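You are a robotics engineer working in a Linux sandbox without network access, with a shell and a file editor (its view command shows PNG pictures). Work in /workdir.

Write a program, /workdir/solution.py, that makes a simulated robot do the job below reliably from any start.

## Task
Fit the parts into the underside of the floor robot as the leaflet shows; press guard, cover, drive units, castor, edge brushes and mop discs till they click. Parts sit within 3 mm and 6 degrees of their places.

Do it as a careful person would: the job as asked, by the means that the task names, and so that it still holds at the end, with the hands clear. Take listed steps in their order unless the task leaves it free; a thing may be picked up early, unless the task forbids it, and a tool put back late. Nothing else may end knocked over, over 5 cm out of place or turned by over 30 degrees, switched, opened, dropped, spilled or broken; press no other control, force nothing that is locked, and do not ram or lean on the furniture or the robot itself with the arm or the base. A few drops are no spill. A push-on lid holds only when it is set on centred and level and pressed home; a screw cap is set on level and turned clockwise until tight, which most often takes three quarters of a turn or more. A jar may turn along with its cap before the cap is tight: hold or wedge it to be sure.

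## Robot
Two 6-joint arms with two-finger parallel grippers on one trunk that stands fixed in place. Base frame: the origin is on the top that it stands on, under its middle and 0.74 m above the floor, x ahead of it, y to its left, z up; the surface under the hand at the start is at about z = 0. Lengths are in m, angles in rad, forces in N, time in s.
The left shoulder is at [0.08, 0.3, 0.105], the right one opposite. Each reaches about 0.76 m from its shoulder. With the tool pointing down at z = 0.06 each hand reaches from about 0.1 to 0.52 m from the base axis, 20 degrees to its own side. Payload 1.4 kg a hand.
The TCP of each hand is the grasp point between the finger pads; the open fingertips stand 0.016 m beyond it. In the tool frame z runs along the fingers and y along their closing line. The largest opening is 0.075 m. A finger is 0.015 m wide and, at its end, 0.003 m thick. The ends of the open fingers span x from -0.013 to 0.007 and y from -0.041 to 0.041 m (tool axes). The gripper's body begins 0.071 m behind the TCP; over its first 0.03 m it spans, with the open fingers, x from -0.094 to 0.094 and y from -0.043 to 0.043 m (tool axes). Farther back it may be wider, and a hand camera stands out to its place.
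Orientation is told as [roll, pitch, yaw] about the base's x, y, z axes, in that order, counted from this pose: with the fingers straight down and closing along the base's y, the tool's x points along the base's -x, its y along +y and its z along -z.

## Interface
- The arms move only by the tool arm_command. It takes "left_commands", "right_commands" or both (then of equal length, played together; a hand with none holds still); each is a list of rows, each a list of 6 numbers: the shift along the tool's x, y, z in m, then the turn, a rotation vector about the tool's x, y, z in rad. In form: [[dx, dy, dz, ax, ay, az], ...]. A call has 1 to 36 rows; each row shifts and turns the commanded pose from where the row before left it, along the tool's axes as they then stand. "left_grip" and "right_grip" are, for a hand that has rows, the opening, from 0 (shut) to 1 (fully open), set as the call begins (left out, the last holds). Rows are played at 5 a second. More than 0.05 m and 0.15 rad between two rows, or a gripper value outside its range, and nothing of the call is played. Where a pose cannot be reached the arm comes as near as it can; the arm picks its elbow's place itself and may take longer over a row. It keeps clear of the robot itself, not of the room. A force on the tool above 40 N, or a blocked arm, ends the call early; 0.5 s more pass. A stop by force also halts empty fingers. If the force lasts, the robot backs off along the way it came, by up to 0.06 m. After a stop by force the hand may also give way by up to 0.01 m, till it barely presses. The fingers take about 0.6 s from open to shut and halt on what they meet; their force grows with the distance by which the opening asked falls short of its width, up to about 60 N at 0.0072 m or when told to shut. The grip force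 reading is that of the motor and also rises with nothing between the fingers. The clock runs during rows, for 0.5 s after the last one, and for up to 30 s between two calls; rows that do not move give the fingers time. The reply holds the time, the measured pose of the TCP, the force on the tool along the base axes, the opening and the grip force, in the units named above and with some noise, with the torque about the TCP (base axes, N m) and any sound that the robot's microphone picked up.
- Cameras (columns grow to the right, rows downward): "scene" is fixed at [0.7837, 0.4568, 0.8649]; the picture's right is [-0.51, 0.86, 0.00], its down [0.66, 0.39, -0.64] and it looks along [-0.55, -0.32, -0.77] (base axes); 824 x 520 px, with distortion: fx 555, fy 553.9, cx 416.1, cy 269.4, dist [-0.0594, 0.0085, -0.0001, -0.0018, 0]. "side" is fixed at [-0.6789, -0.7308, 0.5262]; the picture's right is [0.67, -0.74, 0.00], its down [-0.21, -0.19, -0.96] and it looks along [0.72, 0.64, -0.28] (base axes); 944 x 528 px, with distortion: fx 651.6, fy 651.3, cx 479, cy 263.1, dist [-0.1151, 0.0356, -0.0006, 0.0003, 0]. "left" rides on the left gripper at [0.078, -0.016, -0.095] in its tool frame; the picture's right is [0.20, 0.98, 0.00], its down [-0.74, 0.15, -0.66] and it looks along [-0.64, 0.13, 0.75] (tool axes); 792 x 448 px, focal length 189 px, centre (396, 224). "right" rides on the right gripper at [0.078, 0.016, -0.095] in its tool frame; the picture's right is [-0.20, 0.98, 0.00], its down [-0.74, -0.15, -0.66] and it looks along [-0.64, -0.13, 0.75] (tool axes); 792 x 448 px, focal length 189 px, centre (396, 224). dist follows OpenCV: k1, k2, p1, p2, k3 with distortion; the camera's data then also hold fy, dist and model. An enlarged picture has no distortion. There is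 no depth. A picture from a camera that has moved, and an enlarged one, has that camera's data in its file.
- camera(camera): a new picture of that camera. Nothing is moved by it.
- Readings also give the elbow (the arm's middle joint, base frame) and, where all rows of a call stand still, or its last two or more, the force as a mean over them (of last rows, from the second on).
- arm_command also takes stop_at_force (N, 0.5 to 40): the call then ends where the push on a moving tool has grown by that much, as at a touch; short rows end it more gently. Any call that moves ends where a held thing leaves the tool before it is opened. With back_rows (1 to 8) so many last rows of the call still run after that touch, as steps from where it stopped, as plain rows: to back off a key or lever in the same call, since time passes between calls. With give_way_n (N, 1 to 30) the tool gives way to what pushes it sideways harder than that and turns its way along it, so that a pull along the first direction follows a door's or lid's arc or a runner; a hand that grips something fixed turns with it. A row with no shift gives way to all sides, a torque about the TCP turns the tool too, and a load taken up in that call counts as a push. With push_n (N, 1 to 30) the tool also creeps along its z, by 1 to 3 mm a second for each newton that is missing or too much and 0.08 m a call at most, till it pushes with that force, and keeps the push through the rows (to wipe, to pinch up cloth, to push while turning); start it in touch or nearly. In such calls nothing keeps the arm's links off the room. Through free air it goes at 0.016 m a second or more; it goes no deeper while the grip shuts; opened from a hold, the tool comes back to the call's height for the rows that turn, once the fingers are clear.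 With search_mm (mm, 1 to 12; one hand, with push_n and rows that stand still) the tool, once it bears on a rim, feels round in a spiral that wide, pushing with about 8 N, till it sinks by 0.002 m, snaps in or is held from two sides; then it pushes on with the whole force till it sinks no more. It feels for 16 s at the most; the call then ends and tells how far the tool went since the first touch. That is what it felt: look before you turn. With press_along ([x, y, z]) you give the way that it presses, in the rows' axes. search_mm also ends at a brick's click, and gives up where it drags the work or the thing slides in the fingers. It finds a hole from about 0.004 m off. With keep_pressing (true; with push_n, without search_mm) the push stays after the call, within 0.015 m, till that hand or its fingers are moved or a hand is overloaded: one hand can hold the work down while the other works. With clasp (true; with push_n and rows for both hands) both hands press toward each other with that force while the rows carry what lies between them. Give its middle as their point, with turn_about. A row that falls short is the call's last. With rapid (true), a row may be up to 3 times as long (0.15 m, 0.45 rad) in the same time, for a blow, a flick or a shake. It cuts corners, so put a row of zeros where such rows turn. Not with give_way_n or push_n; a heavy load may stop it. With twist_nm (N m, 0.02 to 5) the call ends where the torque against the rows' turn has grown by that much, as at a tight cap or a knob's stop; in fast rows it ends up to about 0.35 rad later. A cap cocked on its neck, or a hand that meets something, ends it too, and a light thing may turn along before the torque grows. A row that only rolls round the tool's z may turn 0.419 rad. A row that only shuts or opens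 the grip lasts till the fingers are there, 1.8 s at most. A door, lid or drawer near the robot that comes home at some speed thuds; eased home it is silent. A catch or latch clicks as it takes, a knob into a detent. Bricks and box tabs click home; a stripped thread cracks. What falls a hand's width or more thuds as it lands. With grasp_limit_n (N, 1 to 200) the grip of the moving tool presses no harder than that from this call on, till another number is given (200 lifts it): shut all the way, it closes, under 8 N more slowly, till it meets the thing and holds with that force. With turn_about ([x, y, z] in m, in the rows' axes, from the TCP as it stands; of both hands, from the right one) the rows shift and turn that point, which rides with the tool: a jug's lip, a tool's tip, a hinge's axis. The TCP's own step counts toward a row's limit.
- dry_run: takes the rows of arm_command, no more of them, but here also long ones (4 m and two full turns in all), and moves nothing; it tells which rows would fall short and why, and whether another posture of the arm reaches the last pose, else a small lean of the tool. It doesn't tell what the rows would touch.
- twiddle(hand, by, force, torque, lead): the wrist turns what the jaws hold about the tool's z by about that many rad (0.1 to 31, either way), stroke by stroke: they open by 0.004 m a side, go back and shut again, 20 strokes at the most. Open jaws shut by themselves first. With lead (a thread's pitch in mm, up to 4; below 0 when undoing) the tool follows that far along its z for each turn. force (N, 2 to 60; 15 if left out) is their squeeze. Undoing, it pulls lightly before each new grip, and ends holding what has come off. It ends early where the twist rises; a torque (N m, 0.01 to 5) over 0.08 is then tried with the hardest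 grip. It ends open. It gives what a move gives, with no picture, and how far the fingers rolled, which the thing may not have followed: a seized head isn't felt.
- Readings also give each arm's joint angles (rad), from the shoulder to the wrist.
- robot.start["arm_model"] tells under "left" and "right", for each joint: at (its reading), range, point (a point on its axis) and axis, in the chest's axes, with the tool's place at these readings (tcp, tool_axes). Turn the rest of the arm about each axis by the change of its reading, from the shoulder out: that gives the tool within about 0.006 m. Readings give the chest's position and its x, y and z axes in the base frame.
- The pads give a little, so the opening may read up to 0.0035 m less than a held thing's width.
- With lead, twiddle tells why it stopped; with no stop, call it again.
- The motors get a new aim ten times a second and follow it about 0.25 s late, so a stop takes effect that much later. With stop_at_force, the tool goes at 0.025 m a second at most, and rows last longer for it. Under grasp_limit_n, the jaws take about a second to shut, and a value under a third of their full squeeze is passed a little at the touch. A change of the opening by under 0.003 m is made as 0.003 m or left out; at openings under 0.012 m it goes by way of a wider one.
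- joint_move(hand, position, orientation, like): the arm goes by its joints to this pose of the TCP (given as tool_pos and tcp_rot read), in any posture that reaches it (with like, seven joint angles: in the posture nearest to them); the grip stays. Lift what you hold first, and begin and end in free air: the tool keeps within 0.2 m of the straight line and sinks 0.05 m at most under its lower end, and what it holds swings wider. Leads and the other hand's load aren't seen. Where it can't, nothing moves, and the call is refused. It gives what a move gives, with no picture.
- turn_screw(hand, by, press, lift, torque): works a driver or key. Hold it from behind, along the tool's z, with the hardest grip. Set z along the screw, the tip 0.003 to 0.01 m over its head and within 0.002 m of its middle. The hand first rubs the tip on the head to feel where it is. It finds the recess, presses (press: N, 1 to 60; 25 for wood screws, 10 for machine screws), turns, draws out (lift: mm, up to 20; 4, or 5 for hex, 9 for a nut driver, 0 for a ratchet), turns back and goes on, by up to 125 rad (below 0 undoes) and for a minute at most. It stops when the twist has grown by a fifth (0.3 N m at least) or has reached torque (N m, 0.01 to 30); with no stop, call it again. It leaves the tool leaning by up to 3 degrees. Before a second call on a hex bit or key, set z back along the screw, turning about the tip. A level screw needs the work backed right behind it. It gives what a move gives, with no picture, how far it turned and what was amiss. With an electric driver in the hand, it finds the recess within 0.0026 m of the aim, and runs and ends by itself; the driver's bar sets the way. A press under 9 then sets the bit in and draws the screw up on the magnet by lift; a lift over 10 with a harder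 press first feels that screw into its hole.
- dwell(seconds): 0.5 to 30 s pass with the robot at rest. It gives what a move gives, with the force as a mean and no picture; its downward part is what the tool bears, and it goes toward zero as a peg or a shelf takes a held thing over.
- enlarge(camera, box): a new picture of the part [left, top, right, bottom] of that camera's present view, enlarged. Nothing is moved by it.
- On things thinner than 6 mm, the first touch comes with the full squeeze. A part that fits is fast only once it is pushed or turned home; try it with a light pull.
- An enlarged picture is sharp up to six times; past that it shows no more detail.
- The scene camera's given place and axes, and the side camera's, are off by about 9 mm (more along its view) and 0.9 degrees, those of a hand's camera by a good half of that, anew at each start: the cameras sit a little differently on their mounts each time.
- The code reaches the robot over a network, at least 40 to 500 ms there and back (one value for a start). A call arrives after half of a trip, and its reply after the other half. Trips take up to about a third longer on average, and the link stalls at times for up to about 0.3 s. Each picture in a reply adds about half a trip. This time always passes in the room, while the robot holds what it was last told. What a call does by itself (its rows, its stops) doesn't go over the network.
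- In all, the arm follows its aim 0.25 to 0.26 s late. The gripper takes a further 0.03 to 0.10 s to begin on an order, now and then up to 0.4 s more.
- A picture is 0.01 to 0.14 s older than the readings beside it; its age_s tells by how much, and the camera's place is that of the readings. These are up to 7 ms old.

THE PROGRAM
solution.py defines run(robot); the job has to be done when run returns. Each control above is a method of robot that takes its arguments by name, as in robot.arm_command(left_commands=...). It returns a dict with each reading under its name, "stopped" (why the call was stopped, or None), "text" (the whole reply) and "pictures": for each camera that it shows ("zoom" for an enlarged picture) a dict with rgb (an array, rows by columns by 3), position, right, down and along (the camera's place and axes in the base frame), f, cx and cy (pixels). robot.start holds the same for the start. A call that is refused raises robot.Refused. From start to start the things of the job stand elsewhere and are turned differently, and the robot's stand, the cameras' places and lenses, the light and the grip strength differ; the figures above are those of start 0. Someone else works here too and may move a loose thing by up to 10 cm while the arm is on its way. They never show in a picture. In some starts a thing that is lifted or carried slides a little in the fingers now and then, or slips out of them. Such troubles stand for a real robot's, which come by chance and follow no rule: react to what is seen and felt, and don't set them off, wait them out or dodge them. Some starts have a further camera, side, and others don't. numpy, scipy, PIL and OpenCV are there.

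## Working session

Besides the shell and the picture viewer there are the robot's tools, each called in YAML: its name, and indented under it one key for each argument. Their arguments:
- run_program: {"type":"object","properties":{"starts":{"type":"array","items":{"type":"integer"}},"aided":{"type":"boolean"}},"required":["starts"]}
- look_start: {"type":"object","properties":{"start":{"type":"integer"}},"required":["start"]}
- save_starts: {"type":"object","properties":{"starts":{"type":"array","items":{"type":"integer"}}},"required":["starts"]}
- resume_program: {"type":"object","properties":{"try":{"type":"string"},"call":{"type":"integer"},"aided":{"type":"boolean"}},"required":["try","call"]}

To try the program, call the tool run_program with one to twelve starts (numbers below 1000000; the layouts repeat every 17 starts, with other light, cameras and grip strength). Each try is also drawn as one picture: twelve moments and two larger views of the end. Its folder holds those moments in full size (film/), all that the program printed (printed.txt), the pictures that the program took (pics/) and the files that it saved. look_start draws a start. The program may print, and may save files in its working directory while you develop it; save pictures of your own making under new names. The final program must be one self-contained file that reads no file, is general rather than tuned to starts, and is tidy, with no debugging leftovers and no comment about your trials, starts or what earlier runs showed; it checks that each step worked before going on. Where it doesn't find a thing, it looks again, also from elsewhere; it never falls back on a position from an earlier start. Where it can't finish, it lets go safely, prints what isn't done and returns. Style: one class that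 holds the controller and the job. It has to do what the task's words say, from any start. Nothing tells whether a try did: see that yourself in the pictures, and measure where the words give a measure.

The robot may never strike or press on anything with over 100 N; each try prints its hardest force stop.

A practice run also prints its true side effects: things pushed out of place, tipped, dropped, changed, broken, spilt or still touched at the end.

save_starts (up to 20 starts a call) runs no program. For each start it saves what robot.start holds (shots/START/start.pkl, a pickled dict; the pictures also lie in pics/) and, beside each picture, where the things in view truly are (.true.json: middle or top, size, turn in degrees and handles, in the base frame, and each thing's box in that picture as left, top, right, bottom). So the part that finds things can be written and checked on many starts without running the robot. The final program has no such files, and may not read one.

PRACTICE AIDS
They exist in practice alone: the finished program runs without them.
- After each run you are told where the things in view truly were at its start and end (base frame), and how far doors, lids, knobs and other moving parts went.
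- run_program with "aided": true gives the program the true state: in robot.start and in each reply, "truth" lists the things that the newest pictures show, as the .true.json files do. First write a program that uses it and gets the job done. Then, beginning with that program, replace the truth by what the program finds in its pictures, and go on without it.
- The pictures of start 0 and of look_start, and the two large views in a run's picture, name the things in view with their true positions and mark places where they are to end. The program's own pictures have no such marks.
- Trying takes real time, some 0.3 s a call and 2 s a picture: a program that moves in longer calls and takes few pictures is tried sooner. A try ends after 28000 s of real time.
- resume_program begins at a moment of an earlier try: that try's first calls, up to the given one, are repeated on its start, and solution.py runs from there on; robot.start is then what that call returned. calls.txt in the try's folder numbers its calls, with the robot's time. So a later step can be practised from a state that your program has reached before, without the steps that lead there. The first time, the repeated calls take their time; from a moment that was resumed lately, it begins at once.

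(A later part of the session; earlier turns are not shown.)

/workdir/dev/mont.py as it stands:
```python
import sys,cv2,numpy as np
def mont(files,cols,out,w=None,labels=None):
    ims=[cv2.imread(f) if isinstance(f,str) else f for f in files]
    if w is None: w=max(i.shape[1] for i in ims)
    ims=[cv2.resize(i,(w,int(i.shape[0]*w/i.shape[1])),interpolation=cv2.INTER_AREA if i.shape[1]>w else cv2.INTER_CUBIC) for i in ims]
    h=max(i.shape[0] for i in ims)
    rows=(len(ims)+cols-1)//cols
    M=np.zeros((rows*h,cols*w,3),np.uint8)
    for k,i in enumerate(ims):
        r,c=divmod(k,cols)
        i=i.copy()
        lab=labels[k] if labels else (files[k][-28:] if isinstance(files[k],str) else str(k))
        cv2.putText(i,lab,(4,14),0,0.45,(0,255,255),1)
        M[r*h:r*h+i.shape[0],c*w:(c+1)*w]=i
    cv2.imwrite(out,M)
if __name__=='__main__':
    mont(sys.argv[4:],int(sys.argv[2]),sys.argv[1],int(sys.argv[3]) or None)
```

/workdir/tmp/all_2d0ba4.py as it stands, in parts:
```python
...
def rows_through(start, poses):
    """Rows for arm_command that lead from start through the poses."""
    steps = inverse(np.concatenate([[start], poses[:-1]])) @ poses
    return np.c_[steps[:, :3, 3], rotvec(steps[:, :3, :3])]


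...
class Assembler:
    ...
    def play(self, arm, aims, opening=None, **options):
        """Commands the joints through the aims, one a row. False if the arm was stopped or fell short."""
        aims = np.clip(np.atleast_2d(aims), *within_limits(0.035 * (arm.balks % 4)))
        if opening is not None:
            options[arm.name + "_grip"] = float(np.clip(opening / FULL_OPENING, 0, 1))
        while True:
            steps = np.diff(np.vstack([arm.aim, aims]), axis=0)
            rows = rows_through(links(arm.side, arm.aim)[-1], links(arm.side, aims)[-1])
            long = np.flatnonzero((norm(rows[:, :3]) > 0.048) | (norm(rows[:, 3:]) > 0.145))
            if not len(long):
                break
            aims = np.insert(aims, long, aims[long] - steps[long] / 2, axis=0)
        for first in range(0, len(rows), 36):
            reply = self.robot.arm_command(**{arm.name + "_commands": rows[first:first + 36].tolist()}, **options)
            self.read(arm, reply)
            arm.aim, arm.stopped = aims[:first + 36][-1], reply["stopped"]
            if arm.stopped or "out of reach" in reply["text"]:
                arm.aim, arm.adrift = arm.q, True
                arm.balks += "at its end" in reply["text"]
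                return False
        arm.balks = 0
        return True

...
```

View /workdir/runs/028_start161/film.png

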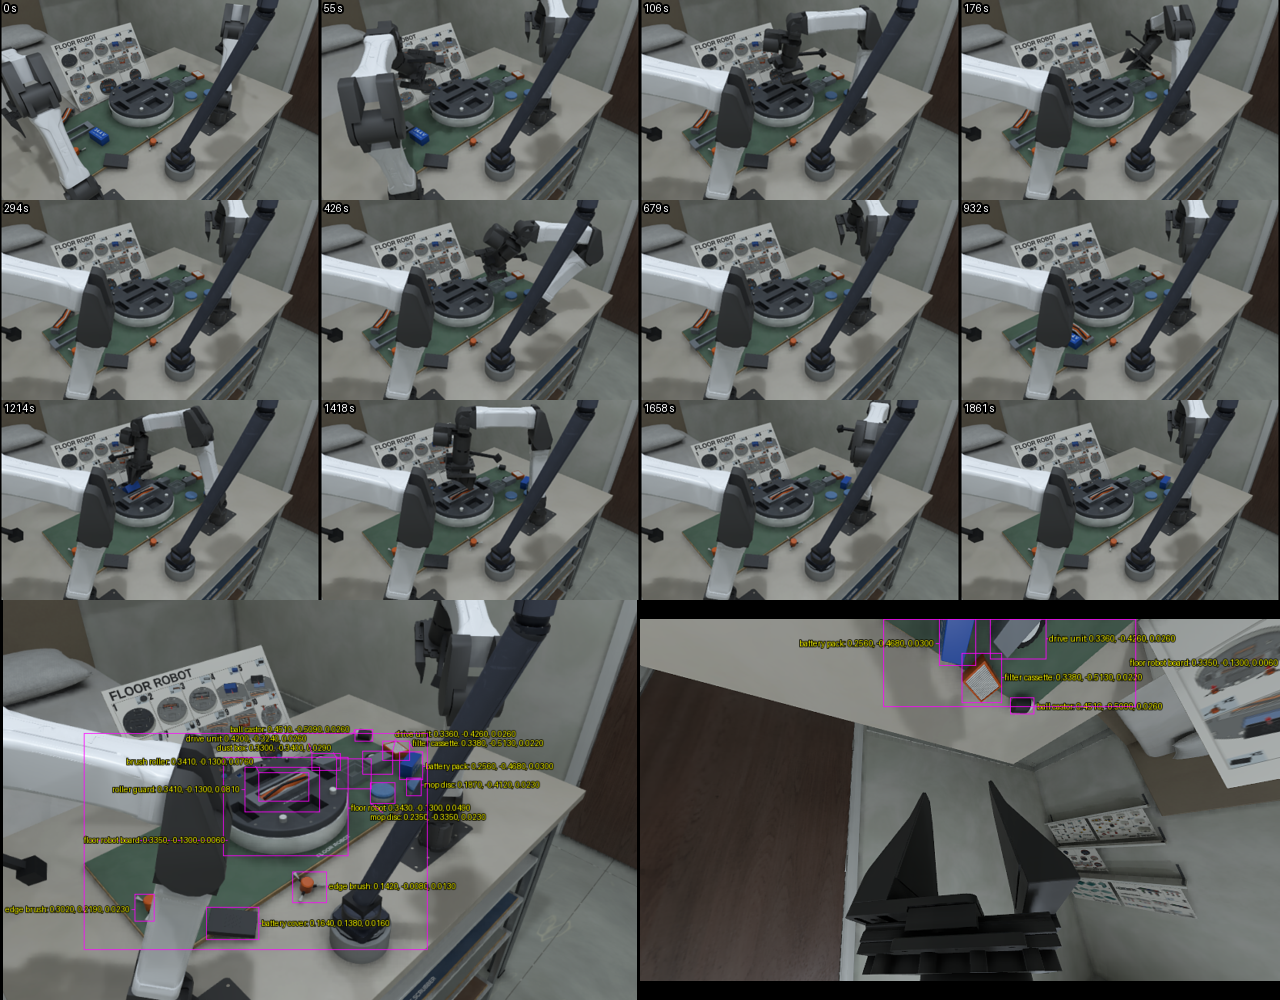

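```bash
cd /workdir; R=runs/028_start161; python dev/mont.py tmp/m.png 3 600 $R/v0377_part.jpg $R/v0378_part.jpg $R/v0382_part.jpg $R/v0393_part.jpg $R/v0411_part.jpg $R/v0449_part.jpg $R/v0464_part.jpg $R/v0482_part.jpg $R/v0503_part.jpg | tail -1; grep found $R/log.txt | head -13; grep -E "^>>.*patch" $R/log.txt | awk '{print $2,$4,$5,$6,$7,$8,gsub(/\(/,"(")}' | head -40 | tr '\n' ';'; sed -n '/^>> 245/,/^>> 304/p' $R/log.txt | grep -vE "^[0-9]+ enlarge|patch|checkpoint" | sed 's/arm_command //; s/_commands//; s/  */ /g' | cut -c1-110 | head -40
```

```text
>> 245 found roller guard [385. 173.   0.] 3 0.74
>> 245 found mop disc [ 227. -344.    8.] 0 0.74
>> 245 found mop disc [ 177. -418.   11.] 1 0.71
>> 245 found drive unit [ 300. -431.   23.] 92 0.71
>> 245 found battery [299. 111.   6.] 2 0.7
>> 245 found filter [ 328. -523.    7.] 5 0.69
>> 245 found drive unit [ 389. -333.   23.] 90 0.69
>> 245 found castor [ 425. -532.   17.] 90 0.68
>> 245 found edge brush [295. 210.   7.] 2 0.66
>> 245 found dust box [ 325. -352.    5.] 2 0.65
>> 245 found battery cover [162. 129.   3.] 14 0.64
>> 245 found edge brush [153. -16.   7.] 9 0.6
>> 245 found brush roller [487. 162.   6.] 1 0.57
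71 0 [0.34 0.22 0. ] 4;76 1 [ 0.32 -0.5 0. 8;81 2 [ 0.33 -0.26 0. 10;86 3 [ 0.33 -0.02 0. 10;90 4 [0.12 0.22 0. ] 10;95 5 [ 0.1 -0.5 0. 11;100 6 [ 0.11 -0.26 0. 11;105 7 [ 0.11 -0.02 0. 12;110 8 [0.56 0.22 0. ] 13;125 9 [ 0.54 -0.5 0. 12;130 10 [ 0.55 -0.26 0. 12;137 11 [ 0.55 -0.02 0. 12;143 12 [0.34 0.46 0. ] 12;148 13 [ 0.32 -0.74 0. 12;154 14 [ 0.1 -0.74 0. 12;160 15 [0.12 0.46 0. ] 13;169 16 [-0.12 -0.49 0. ] 12;174 17 [-0.1 0.23 0. ] 12;180 18 [-0.11 -0.25 0. ] 12;186 19 [-0.11 -0.01 0. ] 12;193 20 [0.56 0.46 0. ] 12;199 21 [ 0.54 -0.74 0. 12;206 22 [-0.1 0.47 0. ] 12;212 23 [-0.12 -0.73 0. ] 12;218 24 [0.34 0.22 0. ] 12;227 25 [ 0.32 -0.5 0. 12;234 26 [ 0.33 -0.26 0. 12;240 27 [ 0.33 -0.02 0. 12;245 28 [0.12 0.22 0. ] 13;551 0 [ 0.24 -0.48 0. 1;577 0 [ 0.24 -0.47 0. 1;603 0 [ 0.24 -0.48 0. 1;632 0 [ 0.24 -0.47 0. 1;657 0 [ 0.24 -0.48 0. 1;683 0 [ 0.24 -0.48 0. 1;708 0 [ 0.24 -0.48 0. 1;735 0 [ 0.24 -0.48 0. 1;758 0 [ 0.24 -0.47 0. 1;>> 245 found roller guard [385. 173. 0.] 3 0.74
>> 245 found mop disc [ 227. -344. 8.] 0 0.74
>> 245 found mop disc [ 177. -418. 11.] 1 0.71
>> 245 found drive unit [ 300. -431. 23.] 92 0.71
>> 245 found battery [299. 111. 6.] 2 0.7
>> 245 found filter [ 328. -523. 7.] 5 0.69
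>> 245 found drive unit [ 389. -333. 23.] 90 0.69
>> 245 found castor [ 425. -532. 17.] 90 0.68
>> 245 found edge brush [295. 210. 7.] 2 0.66
>> 245 found dust box [ 325. -352. 5.] 2 0.65
>> 245 found battery cover [162. 129. 3.] 14 0.64
>> 245 found edge brush [153. -16. 7.] 9 0.6
>> 245 found brush roller [487. 162. 6.] 1 0.57
>> 245 brush roller left grip [ 2. -0. 1. 16. -0. 179.] cost 0.0 total 2.7 from [487. 162. 2.] tilt 1 to [270.
246 left=25 z 85.9 F [-3.5, 1.1, -0.7] op 0.075 0.1 
247 left=4 left_grip=0.527 z 86.1 F [-0.4, 0.6, -0.2] op 0.04 0.1 
 part q 0.53 c 0.50 e 0.75 s 0.66 n 252 [-1.4 -4.1 5.5 -0.2 -0.2 -1. ]
 twin q 0.31 c 0.19 e 0.71 s 0.55 n 249 [ 0.1 0. -0.1 -0.7 0.9 -0. ]
249 left=6 z 68.6 F [-1.2, 0.6, 0.8] op 0.04 0.3 
250 left=3 z 70.1 F [-3.1, 0.9, -1.2] op 0.04 0.0 
251 left=3 z 69.9 F [-2.1, -0.5, 0.9] op 0.04 0.0 
252 left=3 z 68.2 F [-1.4, 0.1, -0.5] op 0.04 0.0 
 part q 0.56 c 0.53 e 0.77 s 0.65 n 295 [-0.1 -0.5 0. 0.4 -0.1 0.1]
254 left=7 z 43.0 F [1.0, 0.0, 1.1] op 0.04 0.1 
255 left=3 z 43.8 F [-3.0, 1.1, -0.1] op 0.04 0.1 
256 left=3 z 42.7 F [-3.0, 0.7, 0.2] op 0.04 0.1 
257 left=4 grasp_limit_n=45.0 left_grip=0.0 z 41.7 F [-2.9, 1.3, -0.1] op 0.0292 40.3 
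258 left=10 z 87.9 F [-3.5, 2.0, -0.4] op 0.0292 40.3 
 part q 0.50 c 0.44 e 0.76 s 0.63 n 223 [-0.8 -1.1 0.1 -0.3 0. 0.1]
260 left=17 z 147.9 F [2.0, -0.6, 0.0] op 0.0292 40.1 
261 left=8 z 65.9 F [2.1, -2.2, 0.4] op 0.0292 40.3 
 part q 0.51 c 0.50 e 0.72 s 0.62 n 224 [ 0.1 0.1 -0.3 0. 0.1 0.1]
263 left=5 z 45.9 F [0.2, -0.7, 0.1] op 0.0292 41.1 
264 left=3 z 46.1 F [-1.2, 0.9, -1.8] op 0.0292 40.2 
265 left=3 z 49.7 F [-1.2, 1.9, -1.5] op 0.0292 40.2 
266 left=5 z 45.8 F [-1.0, 0.9, 0.1] op 0.0292 40.6 
267 left=4 left_grip=0.509 z 45.5 F [-0.4, 0.9, -0.9] op 0.0382 0.1 
268 left=10 z 89.4 F [0.0, 0.2, -1.4] op 0.0382 0.1 
>> 268 brush roller right grip [ 2. -0. 1. 16. -0. 179.] cost 0.0 total 1.1 from [270. 40. 12.] tilt 0 to seat
269 left=24 z 269.7 F [0.7, 0.0, -1.0] op 0.0382 0.1 
```

View /workdir/tmp/m.png

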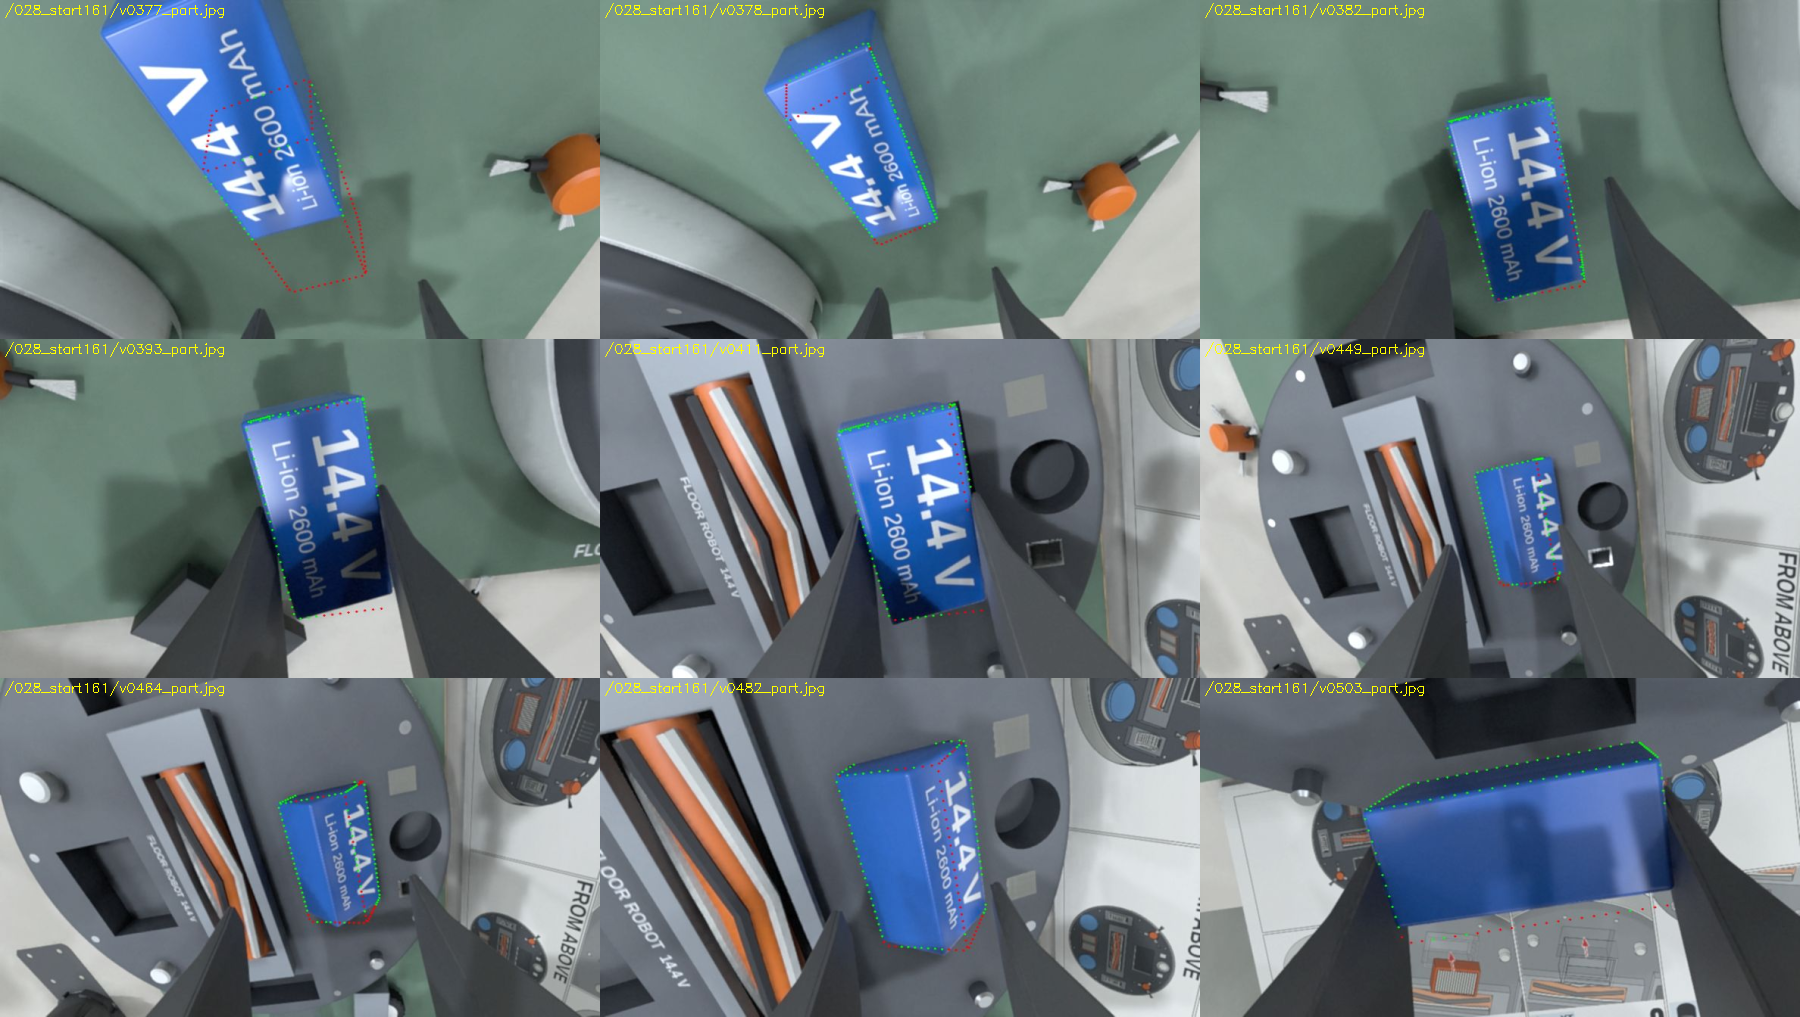

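```bash
cd /workdir; wc -l dev/src/*; cat dev/src/k_job.py
```

```text
    91 dev/src/a_geom.py
   144 dev/src/b_shapes.py
    97 dev/src/c_models.py
   245 dev/src/d_vision.py
   195 dev/src/e_arm.py
   159 dev/src/f_parts.py
   255 dev/src/g_control.py
   156 dev/src/h_look.py
   128 dev/src/i_search.py
   149 dev/src/j_plan.py
   340 dev/src/k_job.py
  1959 total

    # -------------------------------------------------------- parts in view

    def sight_part(self, arm, part, guesses, axes=np.eye(3), either_way=False):
        """Looks at a part and fits its model, from one guess (a pose and its sigmas) after another."""
        kind, fits = part.kind, []
        for start, sigmas in guesses:
            margin = 2.5 * max(sigmas[:3]) + 6 * MM
            corners = kind.corners + margin * np.sign(kind.corners - kind.model.centre)
            view = self.covered(self.look(arm, carry(start, corners)), part)
            view.blockers.append((self.deck_model.hulls, self.deck))
            keep = np.eye(6)
            keep[3:, 3:] -= 0.99 * kind.round * np.outer(start[:3, 2], start[:3, 2])
            fits.append(locate(kind.model, start, keep @ np.linalg.inv(framed(axes, sigmas)) @ keep.T, [view]))
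            self.trace("part", view, kind.model, fits[-1], start)
            for other in end_for_end(kind, fits[-1].pose) if either_way else ():
                found = verify(kind.model, other, view)
                self.trace("twin", view, kind.model, found, other)
                fits[-1] = found if found.merit > fits[-1].merit + 0.02 else fits[-1]
            if fits[-1].edge > 0.7 and fits[-1].quality > SEEN:
                break
        fits = [found for found in fits if found.edge > 0.56 and found.quality > SEEN]
        return max(fits, key=lambda found: found.merit).pose if fits else None

    def sight_loose(self, arm, part, doubt):
        tilt = 0.07 if self.uneven(part.kind, part.pose) else 0.025
        sigmas = [np.array([4 * MM, 4 * MM, 2.5 * MM, tilt, tilt, 0.08]) * k for k in (doubt, 2.5 * doubt)]
        place = self.sight_part(arm, part, [(part.pose, each) for each in sigmas], either_way=doubt >= 1)
        if place is None:
            self.lose(part, "is not where it was")
        part.pose = place

    def sight_held(self, arm, or_else=()):
        """Measures how the held part sits in the fingers."""
        part, tool = arm.part, true_tool(arm, arm.q)
        part.pose = tool @ arm.held
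        guesses = [(part.pose, [2 * MM, 0.6 * MM, 2.5 * MM, 0.02, 0.06, 0.02]),
                   *((tool @ held, [3 * MM, 1.5 * MM, 3 * MM, 0.12, 0.1, 0.12]) for held in or_else),
                   (part.pose, [6 * MM, MM, 6 * MM, 0.06, 0.25, 0.06])]
        place = self.sight_part(arm, part, guesses, tool[:3, :3]) if self.holds(arm) else None
        if place is None:
            raise RuntimeError(f"the {part.kind.name} is not held as it should be")
        part.pose, arm.held = place, inverse(tool) @ place

    def deck_here(self, arm):
        """The floor robot's pose as this arm's camera sees it from where it is."""
        view = self.covered(self.look(arm, carry(self.deck, circle(0.14))))
        found = locate(self.deck_model, self.deck, np.diag([3 * MM] * 3 + [0.015] * 3) ** 2, [view])
        self.trace("deck", view, self.deck_model, found, self.deck)
        if found.edge < 0.6:
            raise RuntimeError("the floor robot is not where it was")
        return found.pose

    def lose(self, part, why):
        part.last, part.pose = part.pose, None
        raise RuntimeError(f"the {part.kind.name} {why}")

    # -------------------------------------------------------- carrying

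    def way_down(self, arm, part, grip):
        """The opening that best passes between a part and its neighbours, and the height from which they are near."""
        tool, heights = part.pose @ grip.pose, np.linspace(0, HOVER, 10)
        q = solve(arm, pose(position=np.outer(heights, upward(tool))) @ tool)[0]
        centres = arm_balls(arm, q, grip.opening)[0][:, :2 * len(FINGER_BALLS)]
        gaps = np.min([distance(centres.reshape(-1, 3), body) for body in self.obstacles(without=part)], 0)
        gaps = (gaps.reshape(len(q), -1) - np.tile(FINGER_BALLS[:, 3], 2)).min(1)
        leeway = (grip.opening - grip.width) / 2
        leeway = min(leeway, max(4 * MM, (leeway + gaps.min()) / 2))
        return grip.width + 2 * leeway, heights[gaps < 9 * MM].max(initial=0.0) + 5 * MM

    def pick(self, move):
        """Takes the part up, unless a close look shows that it lies otherwise than was planned for."""
        part, arm, grip = move.part, move.arm, move.grip
        part.pose = move.start
        rise = upward(part.pose @ grip.pose)
        tips = carry(part.pose @ grip.pose, FINGERTIPS)
        above = (carry(part.pose, part.kind.corners) @ rise).max() - (tips @ rise).min()
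        opening, clear = self.way_down(arm, part, grip)
        close, leeway = min(above, 22 * MM) + 4 * MM, (opening - grip.width) / 2

        def poised(height):
            return shift(*height * rise) @ part.pose @ grip.pose

        self.take_over(arm)
        self.venture = arm, poised(0)
        self.travel(arm, solve(arm, poised(max(HOVER, above + 15 * MM, clear)))[0], opening)
        self.sight_loose(arm, part, 1.0)
        if norm(gap(move.start, part.pose, part.kind.model.centre) * [1, 1, 1, 0.05, 0.05, 0.05]) > 12 * MM:
            return False
        if clear > close:
            self.reach(arm, poised(clear), tolerance=1.5 * MM, tries=3)
        for _ in range(4):
            self.reach(arm, poised(close), tolerance=min(1.5 * MM, leeway / 3))
            if arm.push > TOUCH:
                self.lift(arm, 15 * MM)
            self.sight_loose(arm, part, 0.4)
            if abs((inverse(true_tool(arm, arm.q)) @ poised(close))[1, 3]) < leeway / 3:
                break
        self.glide(arm, part.pose @ grip.pose)
        self.settle(arm, part.pose @ grip.pose, tolerance=1.5 * MM, tries=1)
        if gap(part.pose @ grip.pose, true_tool(arm, arm.q))[:3] @ rise > 6 * MM:
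            self.lift(arm, 25 * MM)
            raise RuntimeError(f"the fingers do not get around the {part.kind.name}")
        self.settle(arm, part.pose @ grip.pose, tolerance=1.5 * MM, tries=2)
        self.set_grip(arm, 0.0, grasp_limit_n=SQUEEZE)
        off = inverse(part.pose @ grip.pose) @ true_tool(arm, arm.q)
        off = pose(rot(rotvec(off[:3, :3]) * Y_AXIS), off[:3, 3] * [1, 0, 1])
        arm.part, arm.width, arm.held = part, grip.width, inverse(grip.snug @ off)
        arm.origin, part.clicked, part.presses = part.pose, False, 0
        if self.holds(arm):
            self.glide(arm, raised(true_tool(arm, arm.q), HOVER), lead=1.4)
        self.sight_held(arm, [inverse(grip.pose @ off)])
        return True

    def let_go(self, arm):
        if arm.push > TOUCH:
            self.relax(arm)
        arm.part.pose = true_tool(arm, arm.q) @ arm.held
        self.set_grip(arm, arm.opening + 9 * MM)
        arm.part = None
        self.lift(arm)

    def holds(self, arm):
        return arm.opening > arm.width - 5 * MM

    def set_down(self, arm, place):
        part = arm.part
        self.venture = arm, place @ inverse(arm.held)
        self.travel(arm, solve(arm, raised(place, 25 * MM) @ inverse(arm.held))[0])
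        with suppress(RuntimeError):
            self.sight_held(arm)
        if not self.holds(arm):
            raise RuntimeError(f"the {part.kind.name} has slipped out of the fingers")
        self.reach(arm, raised(place, 3 * MM) @ inverse(arm.held), tolerance=2 * MM, tries=3)
        foot = carry(true_tool(arm, arm.q) @ arm.held, part.kind.corners)[:, 2].min()
        if arm.push < TOUCH:
            depth = foot - carry(place, part.kind.corners)[:, 2].min() + 3 * MM
            self.dip(arm, depth, carry(arm.held, part.kind.model.centre))
        self.let_go(arm)
        part.pose = place

    # -------------------------------------------------------- fitting

    def align(self, arm, seat, height, tolerance=0.9 * MM):
        """Brings the held part to a height over its seat and returns the seat as seen from there."""
        kind = arm.part.kind
        weights = [1, 1, 0.4, 0.02, 0.02, 0 if kind.round else kind.model.radius]
        for attempt in range(4):
            self.sight_held(arm)
            seen = self.deck_here(arm) @ seat
            miss = gap(arm.part.pose, raised(seen, height))
            self.trace("miss", miss)
            if attempt == 3 or self.clicked or norm(miss * weights) < tolerance * (1 + 0.4 * attempt):
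                return seen
            self.reach(arm, raised(seen, height) @ inverse(arm.held), tolerance=tolerance, pivot=arm.held[:3, 3], tries=4)

    def insert(self, arm, seat):
        """Lowers the held part into its seat as far as the fingers allow, and lets go."""
        part, kind = arm.part, arm.part.kind
        self.venture = arm, self.deck @ seat @ inverse(arm.held)
        self.travel(arm, solve(arm, raised(self.deck @ seat, kind.mouth + 22 * MM) @ inverse(arm.held))[0])
        self.clicked = False
        for _ in range(5):
            seen = self.align(arm, seat, kind.mouth + 3 * MM)
            release = max(0.0, 2.5 * MM - carry(seat @ inverse(arm.held), FINGERTIPS)[:, 2].min())
            foot = arm.held[:3, 3]

            def height():
                return carry(true_tool(arm, arm.q), foot)[2] - seen[2, 3]

            def entered():
                return self.clicked or height() < max(kind.mouth - 4.5 * MM, release + 2 * MM)

            if not entered():
                self.dip(arm, height() - kind.mouth + 5.5 * MM, foot)
            self.trace("dipped", gap(raised(seen, kind.mouth), true_tool(arm, arm.q) @ arm.held))
            if entered() or self.bear_down(arm, foot, (3, 6, 9), entered):
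                self.glide(arm, raised(seen, release - MM) @ inverse(arm.held), 3 * MM)
                self.trace("down", gap(raised(seen, release), true_tool(arm, arm.q) @ arm.held))
                if kind.clicks and release < 2 * MM:
                    self.bear_down(arm, foot, PRESSES[:-2], lambda: self.clicked)
                part.clicked = self.clicked
                return self.let_go(arm)
            self.glide(arm, raised(seen, kind.mouth + 8 * MM) @ inverse(arm.held))
        raise RuntimeError(f"the {kind.name} does not go in")

    def press_home(self, part, seat):
        """Presses on the top of a part that lies in its seat with the fingertips."""
        kind = part.kind
        part.presses += 1
        arm, tool, tip = self.plan_press(part, seat)
        self.take_over(arm)
        self.travel(arm, solve(arm, raised(self.deck @ tool, 30 * MM))[0], kind.span)
        top = self.deck_here(arm) @ tool
        proud = max(0.0, carry(inverse(self.deck @ seat) @ part.pose, kind.model.corners)[:, 2].max() - kind.height)
        self.reach(arm, raised(top, proud + 4 * MM), tolerance=1.2 * MM, pivot=tip)
        self.clicked = False
        self.dip(arm, proud + 6 * MM, tip)
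        self.bear_down(arm, tip, PRESSES if kind.clicks else PRESSES[:2], lambda: self.clicked)
        part.clicked |= self.clicked
        self.lift(arm, 35 * MM)
        self.set_grip(arm, FULL_OPENING)
        return arm

    def check_seat(self, arm, part, seat):
        """Measures how a part lies in its seat and marks it as fitted if it is home."""
        kind = part.kind
        deck = self.deck_here(arm)
        place = self.sight_part(arm, part, [
            (raised(deck @ seat, height), [1.5 * MM, 1.5 * MM, 2 * MM + height / 3] + [0.02 + 4 * height] * 2 + [0.02])
            for height in (0.0, kind.mouth)])
        if place is None and not part.clicked:
            self.lose(part, "is not in its place")
        part.pose = self.deck @ (seat if place is None else inverse(deck) @ place)
        miss = gap(self.deck @ seat, part.pose, kind.model.centre)
        self.trace("seated", miss)
        if part.clicked or (norm(miss[:3]) < 2.3 * MM and norm(miss[3:5]) < 0.07 and (not kind.clicks or part.presses > 1)):
            part.seat, part.pose = seat, self.deck @ seat

    def deliver(self, move, seats):
        """Brings the held part to a seat or a stand, planning anew if it is not held as was meant."""
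        part, arm = move.part, move.arm
        grip = grip_of(inverse(arm.held), move.grip.width)
        slid = norm(gap(move.grip.pose, grip.pose, PINCH * Z_AXIS) * [1, 1, 1, 0.05, 0.05, 0.05])
        target = move.stand @ move.way
        if slid > 6 * MM or np.isinf(self.hold_costs(arm, target @ grip.pose[None], 0.01)[0]):
            grip.seats = move.grip.seats and slid < 15 * MM
            anew = self.best_move([part], seats, arm, [grip])
            if anew is None and move.seat is not None:
                raise RuntimeError(f"the {part.kind.name} is held askew")
            if anew is None:
                askew = target @ move.grip.snug @ arm.held
                feet = [carry(place, part.kind.corners)[:, 2].min() for place in (target, askew)]
                self.set_down(arm, raised(askew, feet[0] - feet[1]))
                part.last, part.pose = part.pose, None
                return
            move = anew
            self.trace("move", move)
        if move.seat is None:
            self.set_down(arm, move.stand @ move.way)
        else:
            self.insert(arm, move.seat @ move.way)
            self.check_seat(arm, part, move.seat @ move.way)

    def advance(self, kind):
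        """Takes the next step toward fitting a part of this kind."""
        loose = [part for part in self.parts if part.kind is kind and part.seat is None]
        taken = [part.seat[:3, 3] for part in self.parts if part.kind is kind and part.seat is not None]
        seats = [seat for seat in kind.seats if all(norm(seat[:3, 3] - spot) > MM for spot in taken)]
        for part, seat in product(loose, seats):
            relative = inverse(self.deck @ seat) @ part.pose
            way = spins(kind)[np.argmin(norm(gap(spins(kind), relative)[:, 3:]))]
            miss = gap(way, relative, kind.model.centre)
            sunk = miss[2] < kind.mouth - 2 * MM and norm(miss[:2]) < 3 * MM + 0.15 * (kind.mouth - miss[2])
            if sunk and norm(miss[3:]) < 0.35 and part.presses < 2:
                return self.check_seat(self.press_home(part, seat @ way), part, seat @ way)
        for part in loose:
            part.pose = self.rested(part)
        move = self.best_move(loose, seats)
        if move is None:
            self.lose(loose[0], "cannot be brought to its place as it lies")
        self.trace("move", move)
        if self.pick(move):
            self.deliver(move, seats)

    # -------------------------------------------------------- the job

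    def free_hand(self, arm):
        """Puts back what the hand still holds and lifts the hand clear."""
        part = arm.part
        if part is not None:
            self.set_grip(arm, 0.0)
            part.pose = true_tool(arm, arm.q) @ arm.held
            if arm.opening > 8 * MM and norm(gap(part.pose, arm.origin)[:3]) > 8 * MM:
                arm.width = arm.opening
                if self.room(arm, arm.q, self.obstacles(arm, part)) < 8 * MM:
                    self.lift(arm, 30 * MM)
                self.set_down(arm, arm.origin)
            else:
                self.let_go(arm)
            part.last, part.pose = part.pose, None
        elif self.room(arm, arm.q, self.obstacles(arm)) < 10 * MM:
            self.lift(arm)

    def recover(self):
        """Frees the hands and makes sure of where the floor robot is."""
        for arm in self.arms:
            self.free_hand(arm)
        arm = min(self.arms, key=lambda arm: abs(self.deck[1, 3] - 0.3 * arm.side) + 0.2 * (norm(arm.q - arm.rest) < 0.15))
        try:
            self.view_from_elsewhere(arm, carry(self.deck, circle(0.11, sides=12)), 0.25, [])
            self.deck_here(arm)
        except RuntimeError:
            self.find_floor_robot()

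    def fit_all(self, kind):
        troubled, self.mishaps = False, []
        for _ in range(8 + 8 * len(kind.seats)):
            if all(part.seat is not None for part in self.parts if part.kind is kind):
                return
            self.venture = None
            try:
                if troubled:
                    self.recover()
                troubled = False
                if any(part.pose is None for part in self.parts):
                    self.trace("checkpoint")
                    self.search()
                    self.trace("checkpoint")
                self.advance(kind)
            except RuntimeError as trouble:
                print(f"Trying again: {trouble}.")
                self.trace("TROUBLE", trouble)
                troubled = True
                if self.venture:
                    self.mishaps += [self.venture] * (1 + 2 * self.venture[0].adrift)
            self.trace("checkpoint")
        raise RuntimeError(f"the {kind.name} could not be fitted")

    def withdraw(self):
        for arm in sorted(self.arms, key=lambda arm: -norm(arm.q - arm.rest)):
            for _ in range(2):
                with suppress(RuntimeError, self.robot.Refused):
                    self.free_hand(arm)
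                    self.travel(arm, arm.rest)
                    break

    def run(self):
        try:
            self.prepare()
            for kind in self.kinds:
                self.fit_all(kind)
        except (RuntimeError, self.robot.Refused) as trouble:
            print(f"Stopping: {trouble}.")
        self.withdraw()
        undone = [part.kind.name for part in self.parts if part.seat is None]
        print("Not fitted: " + ", ".join(undone) + "." if undone else "All parts are fitted.")

    def trace(self, *args):
        pass
```

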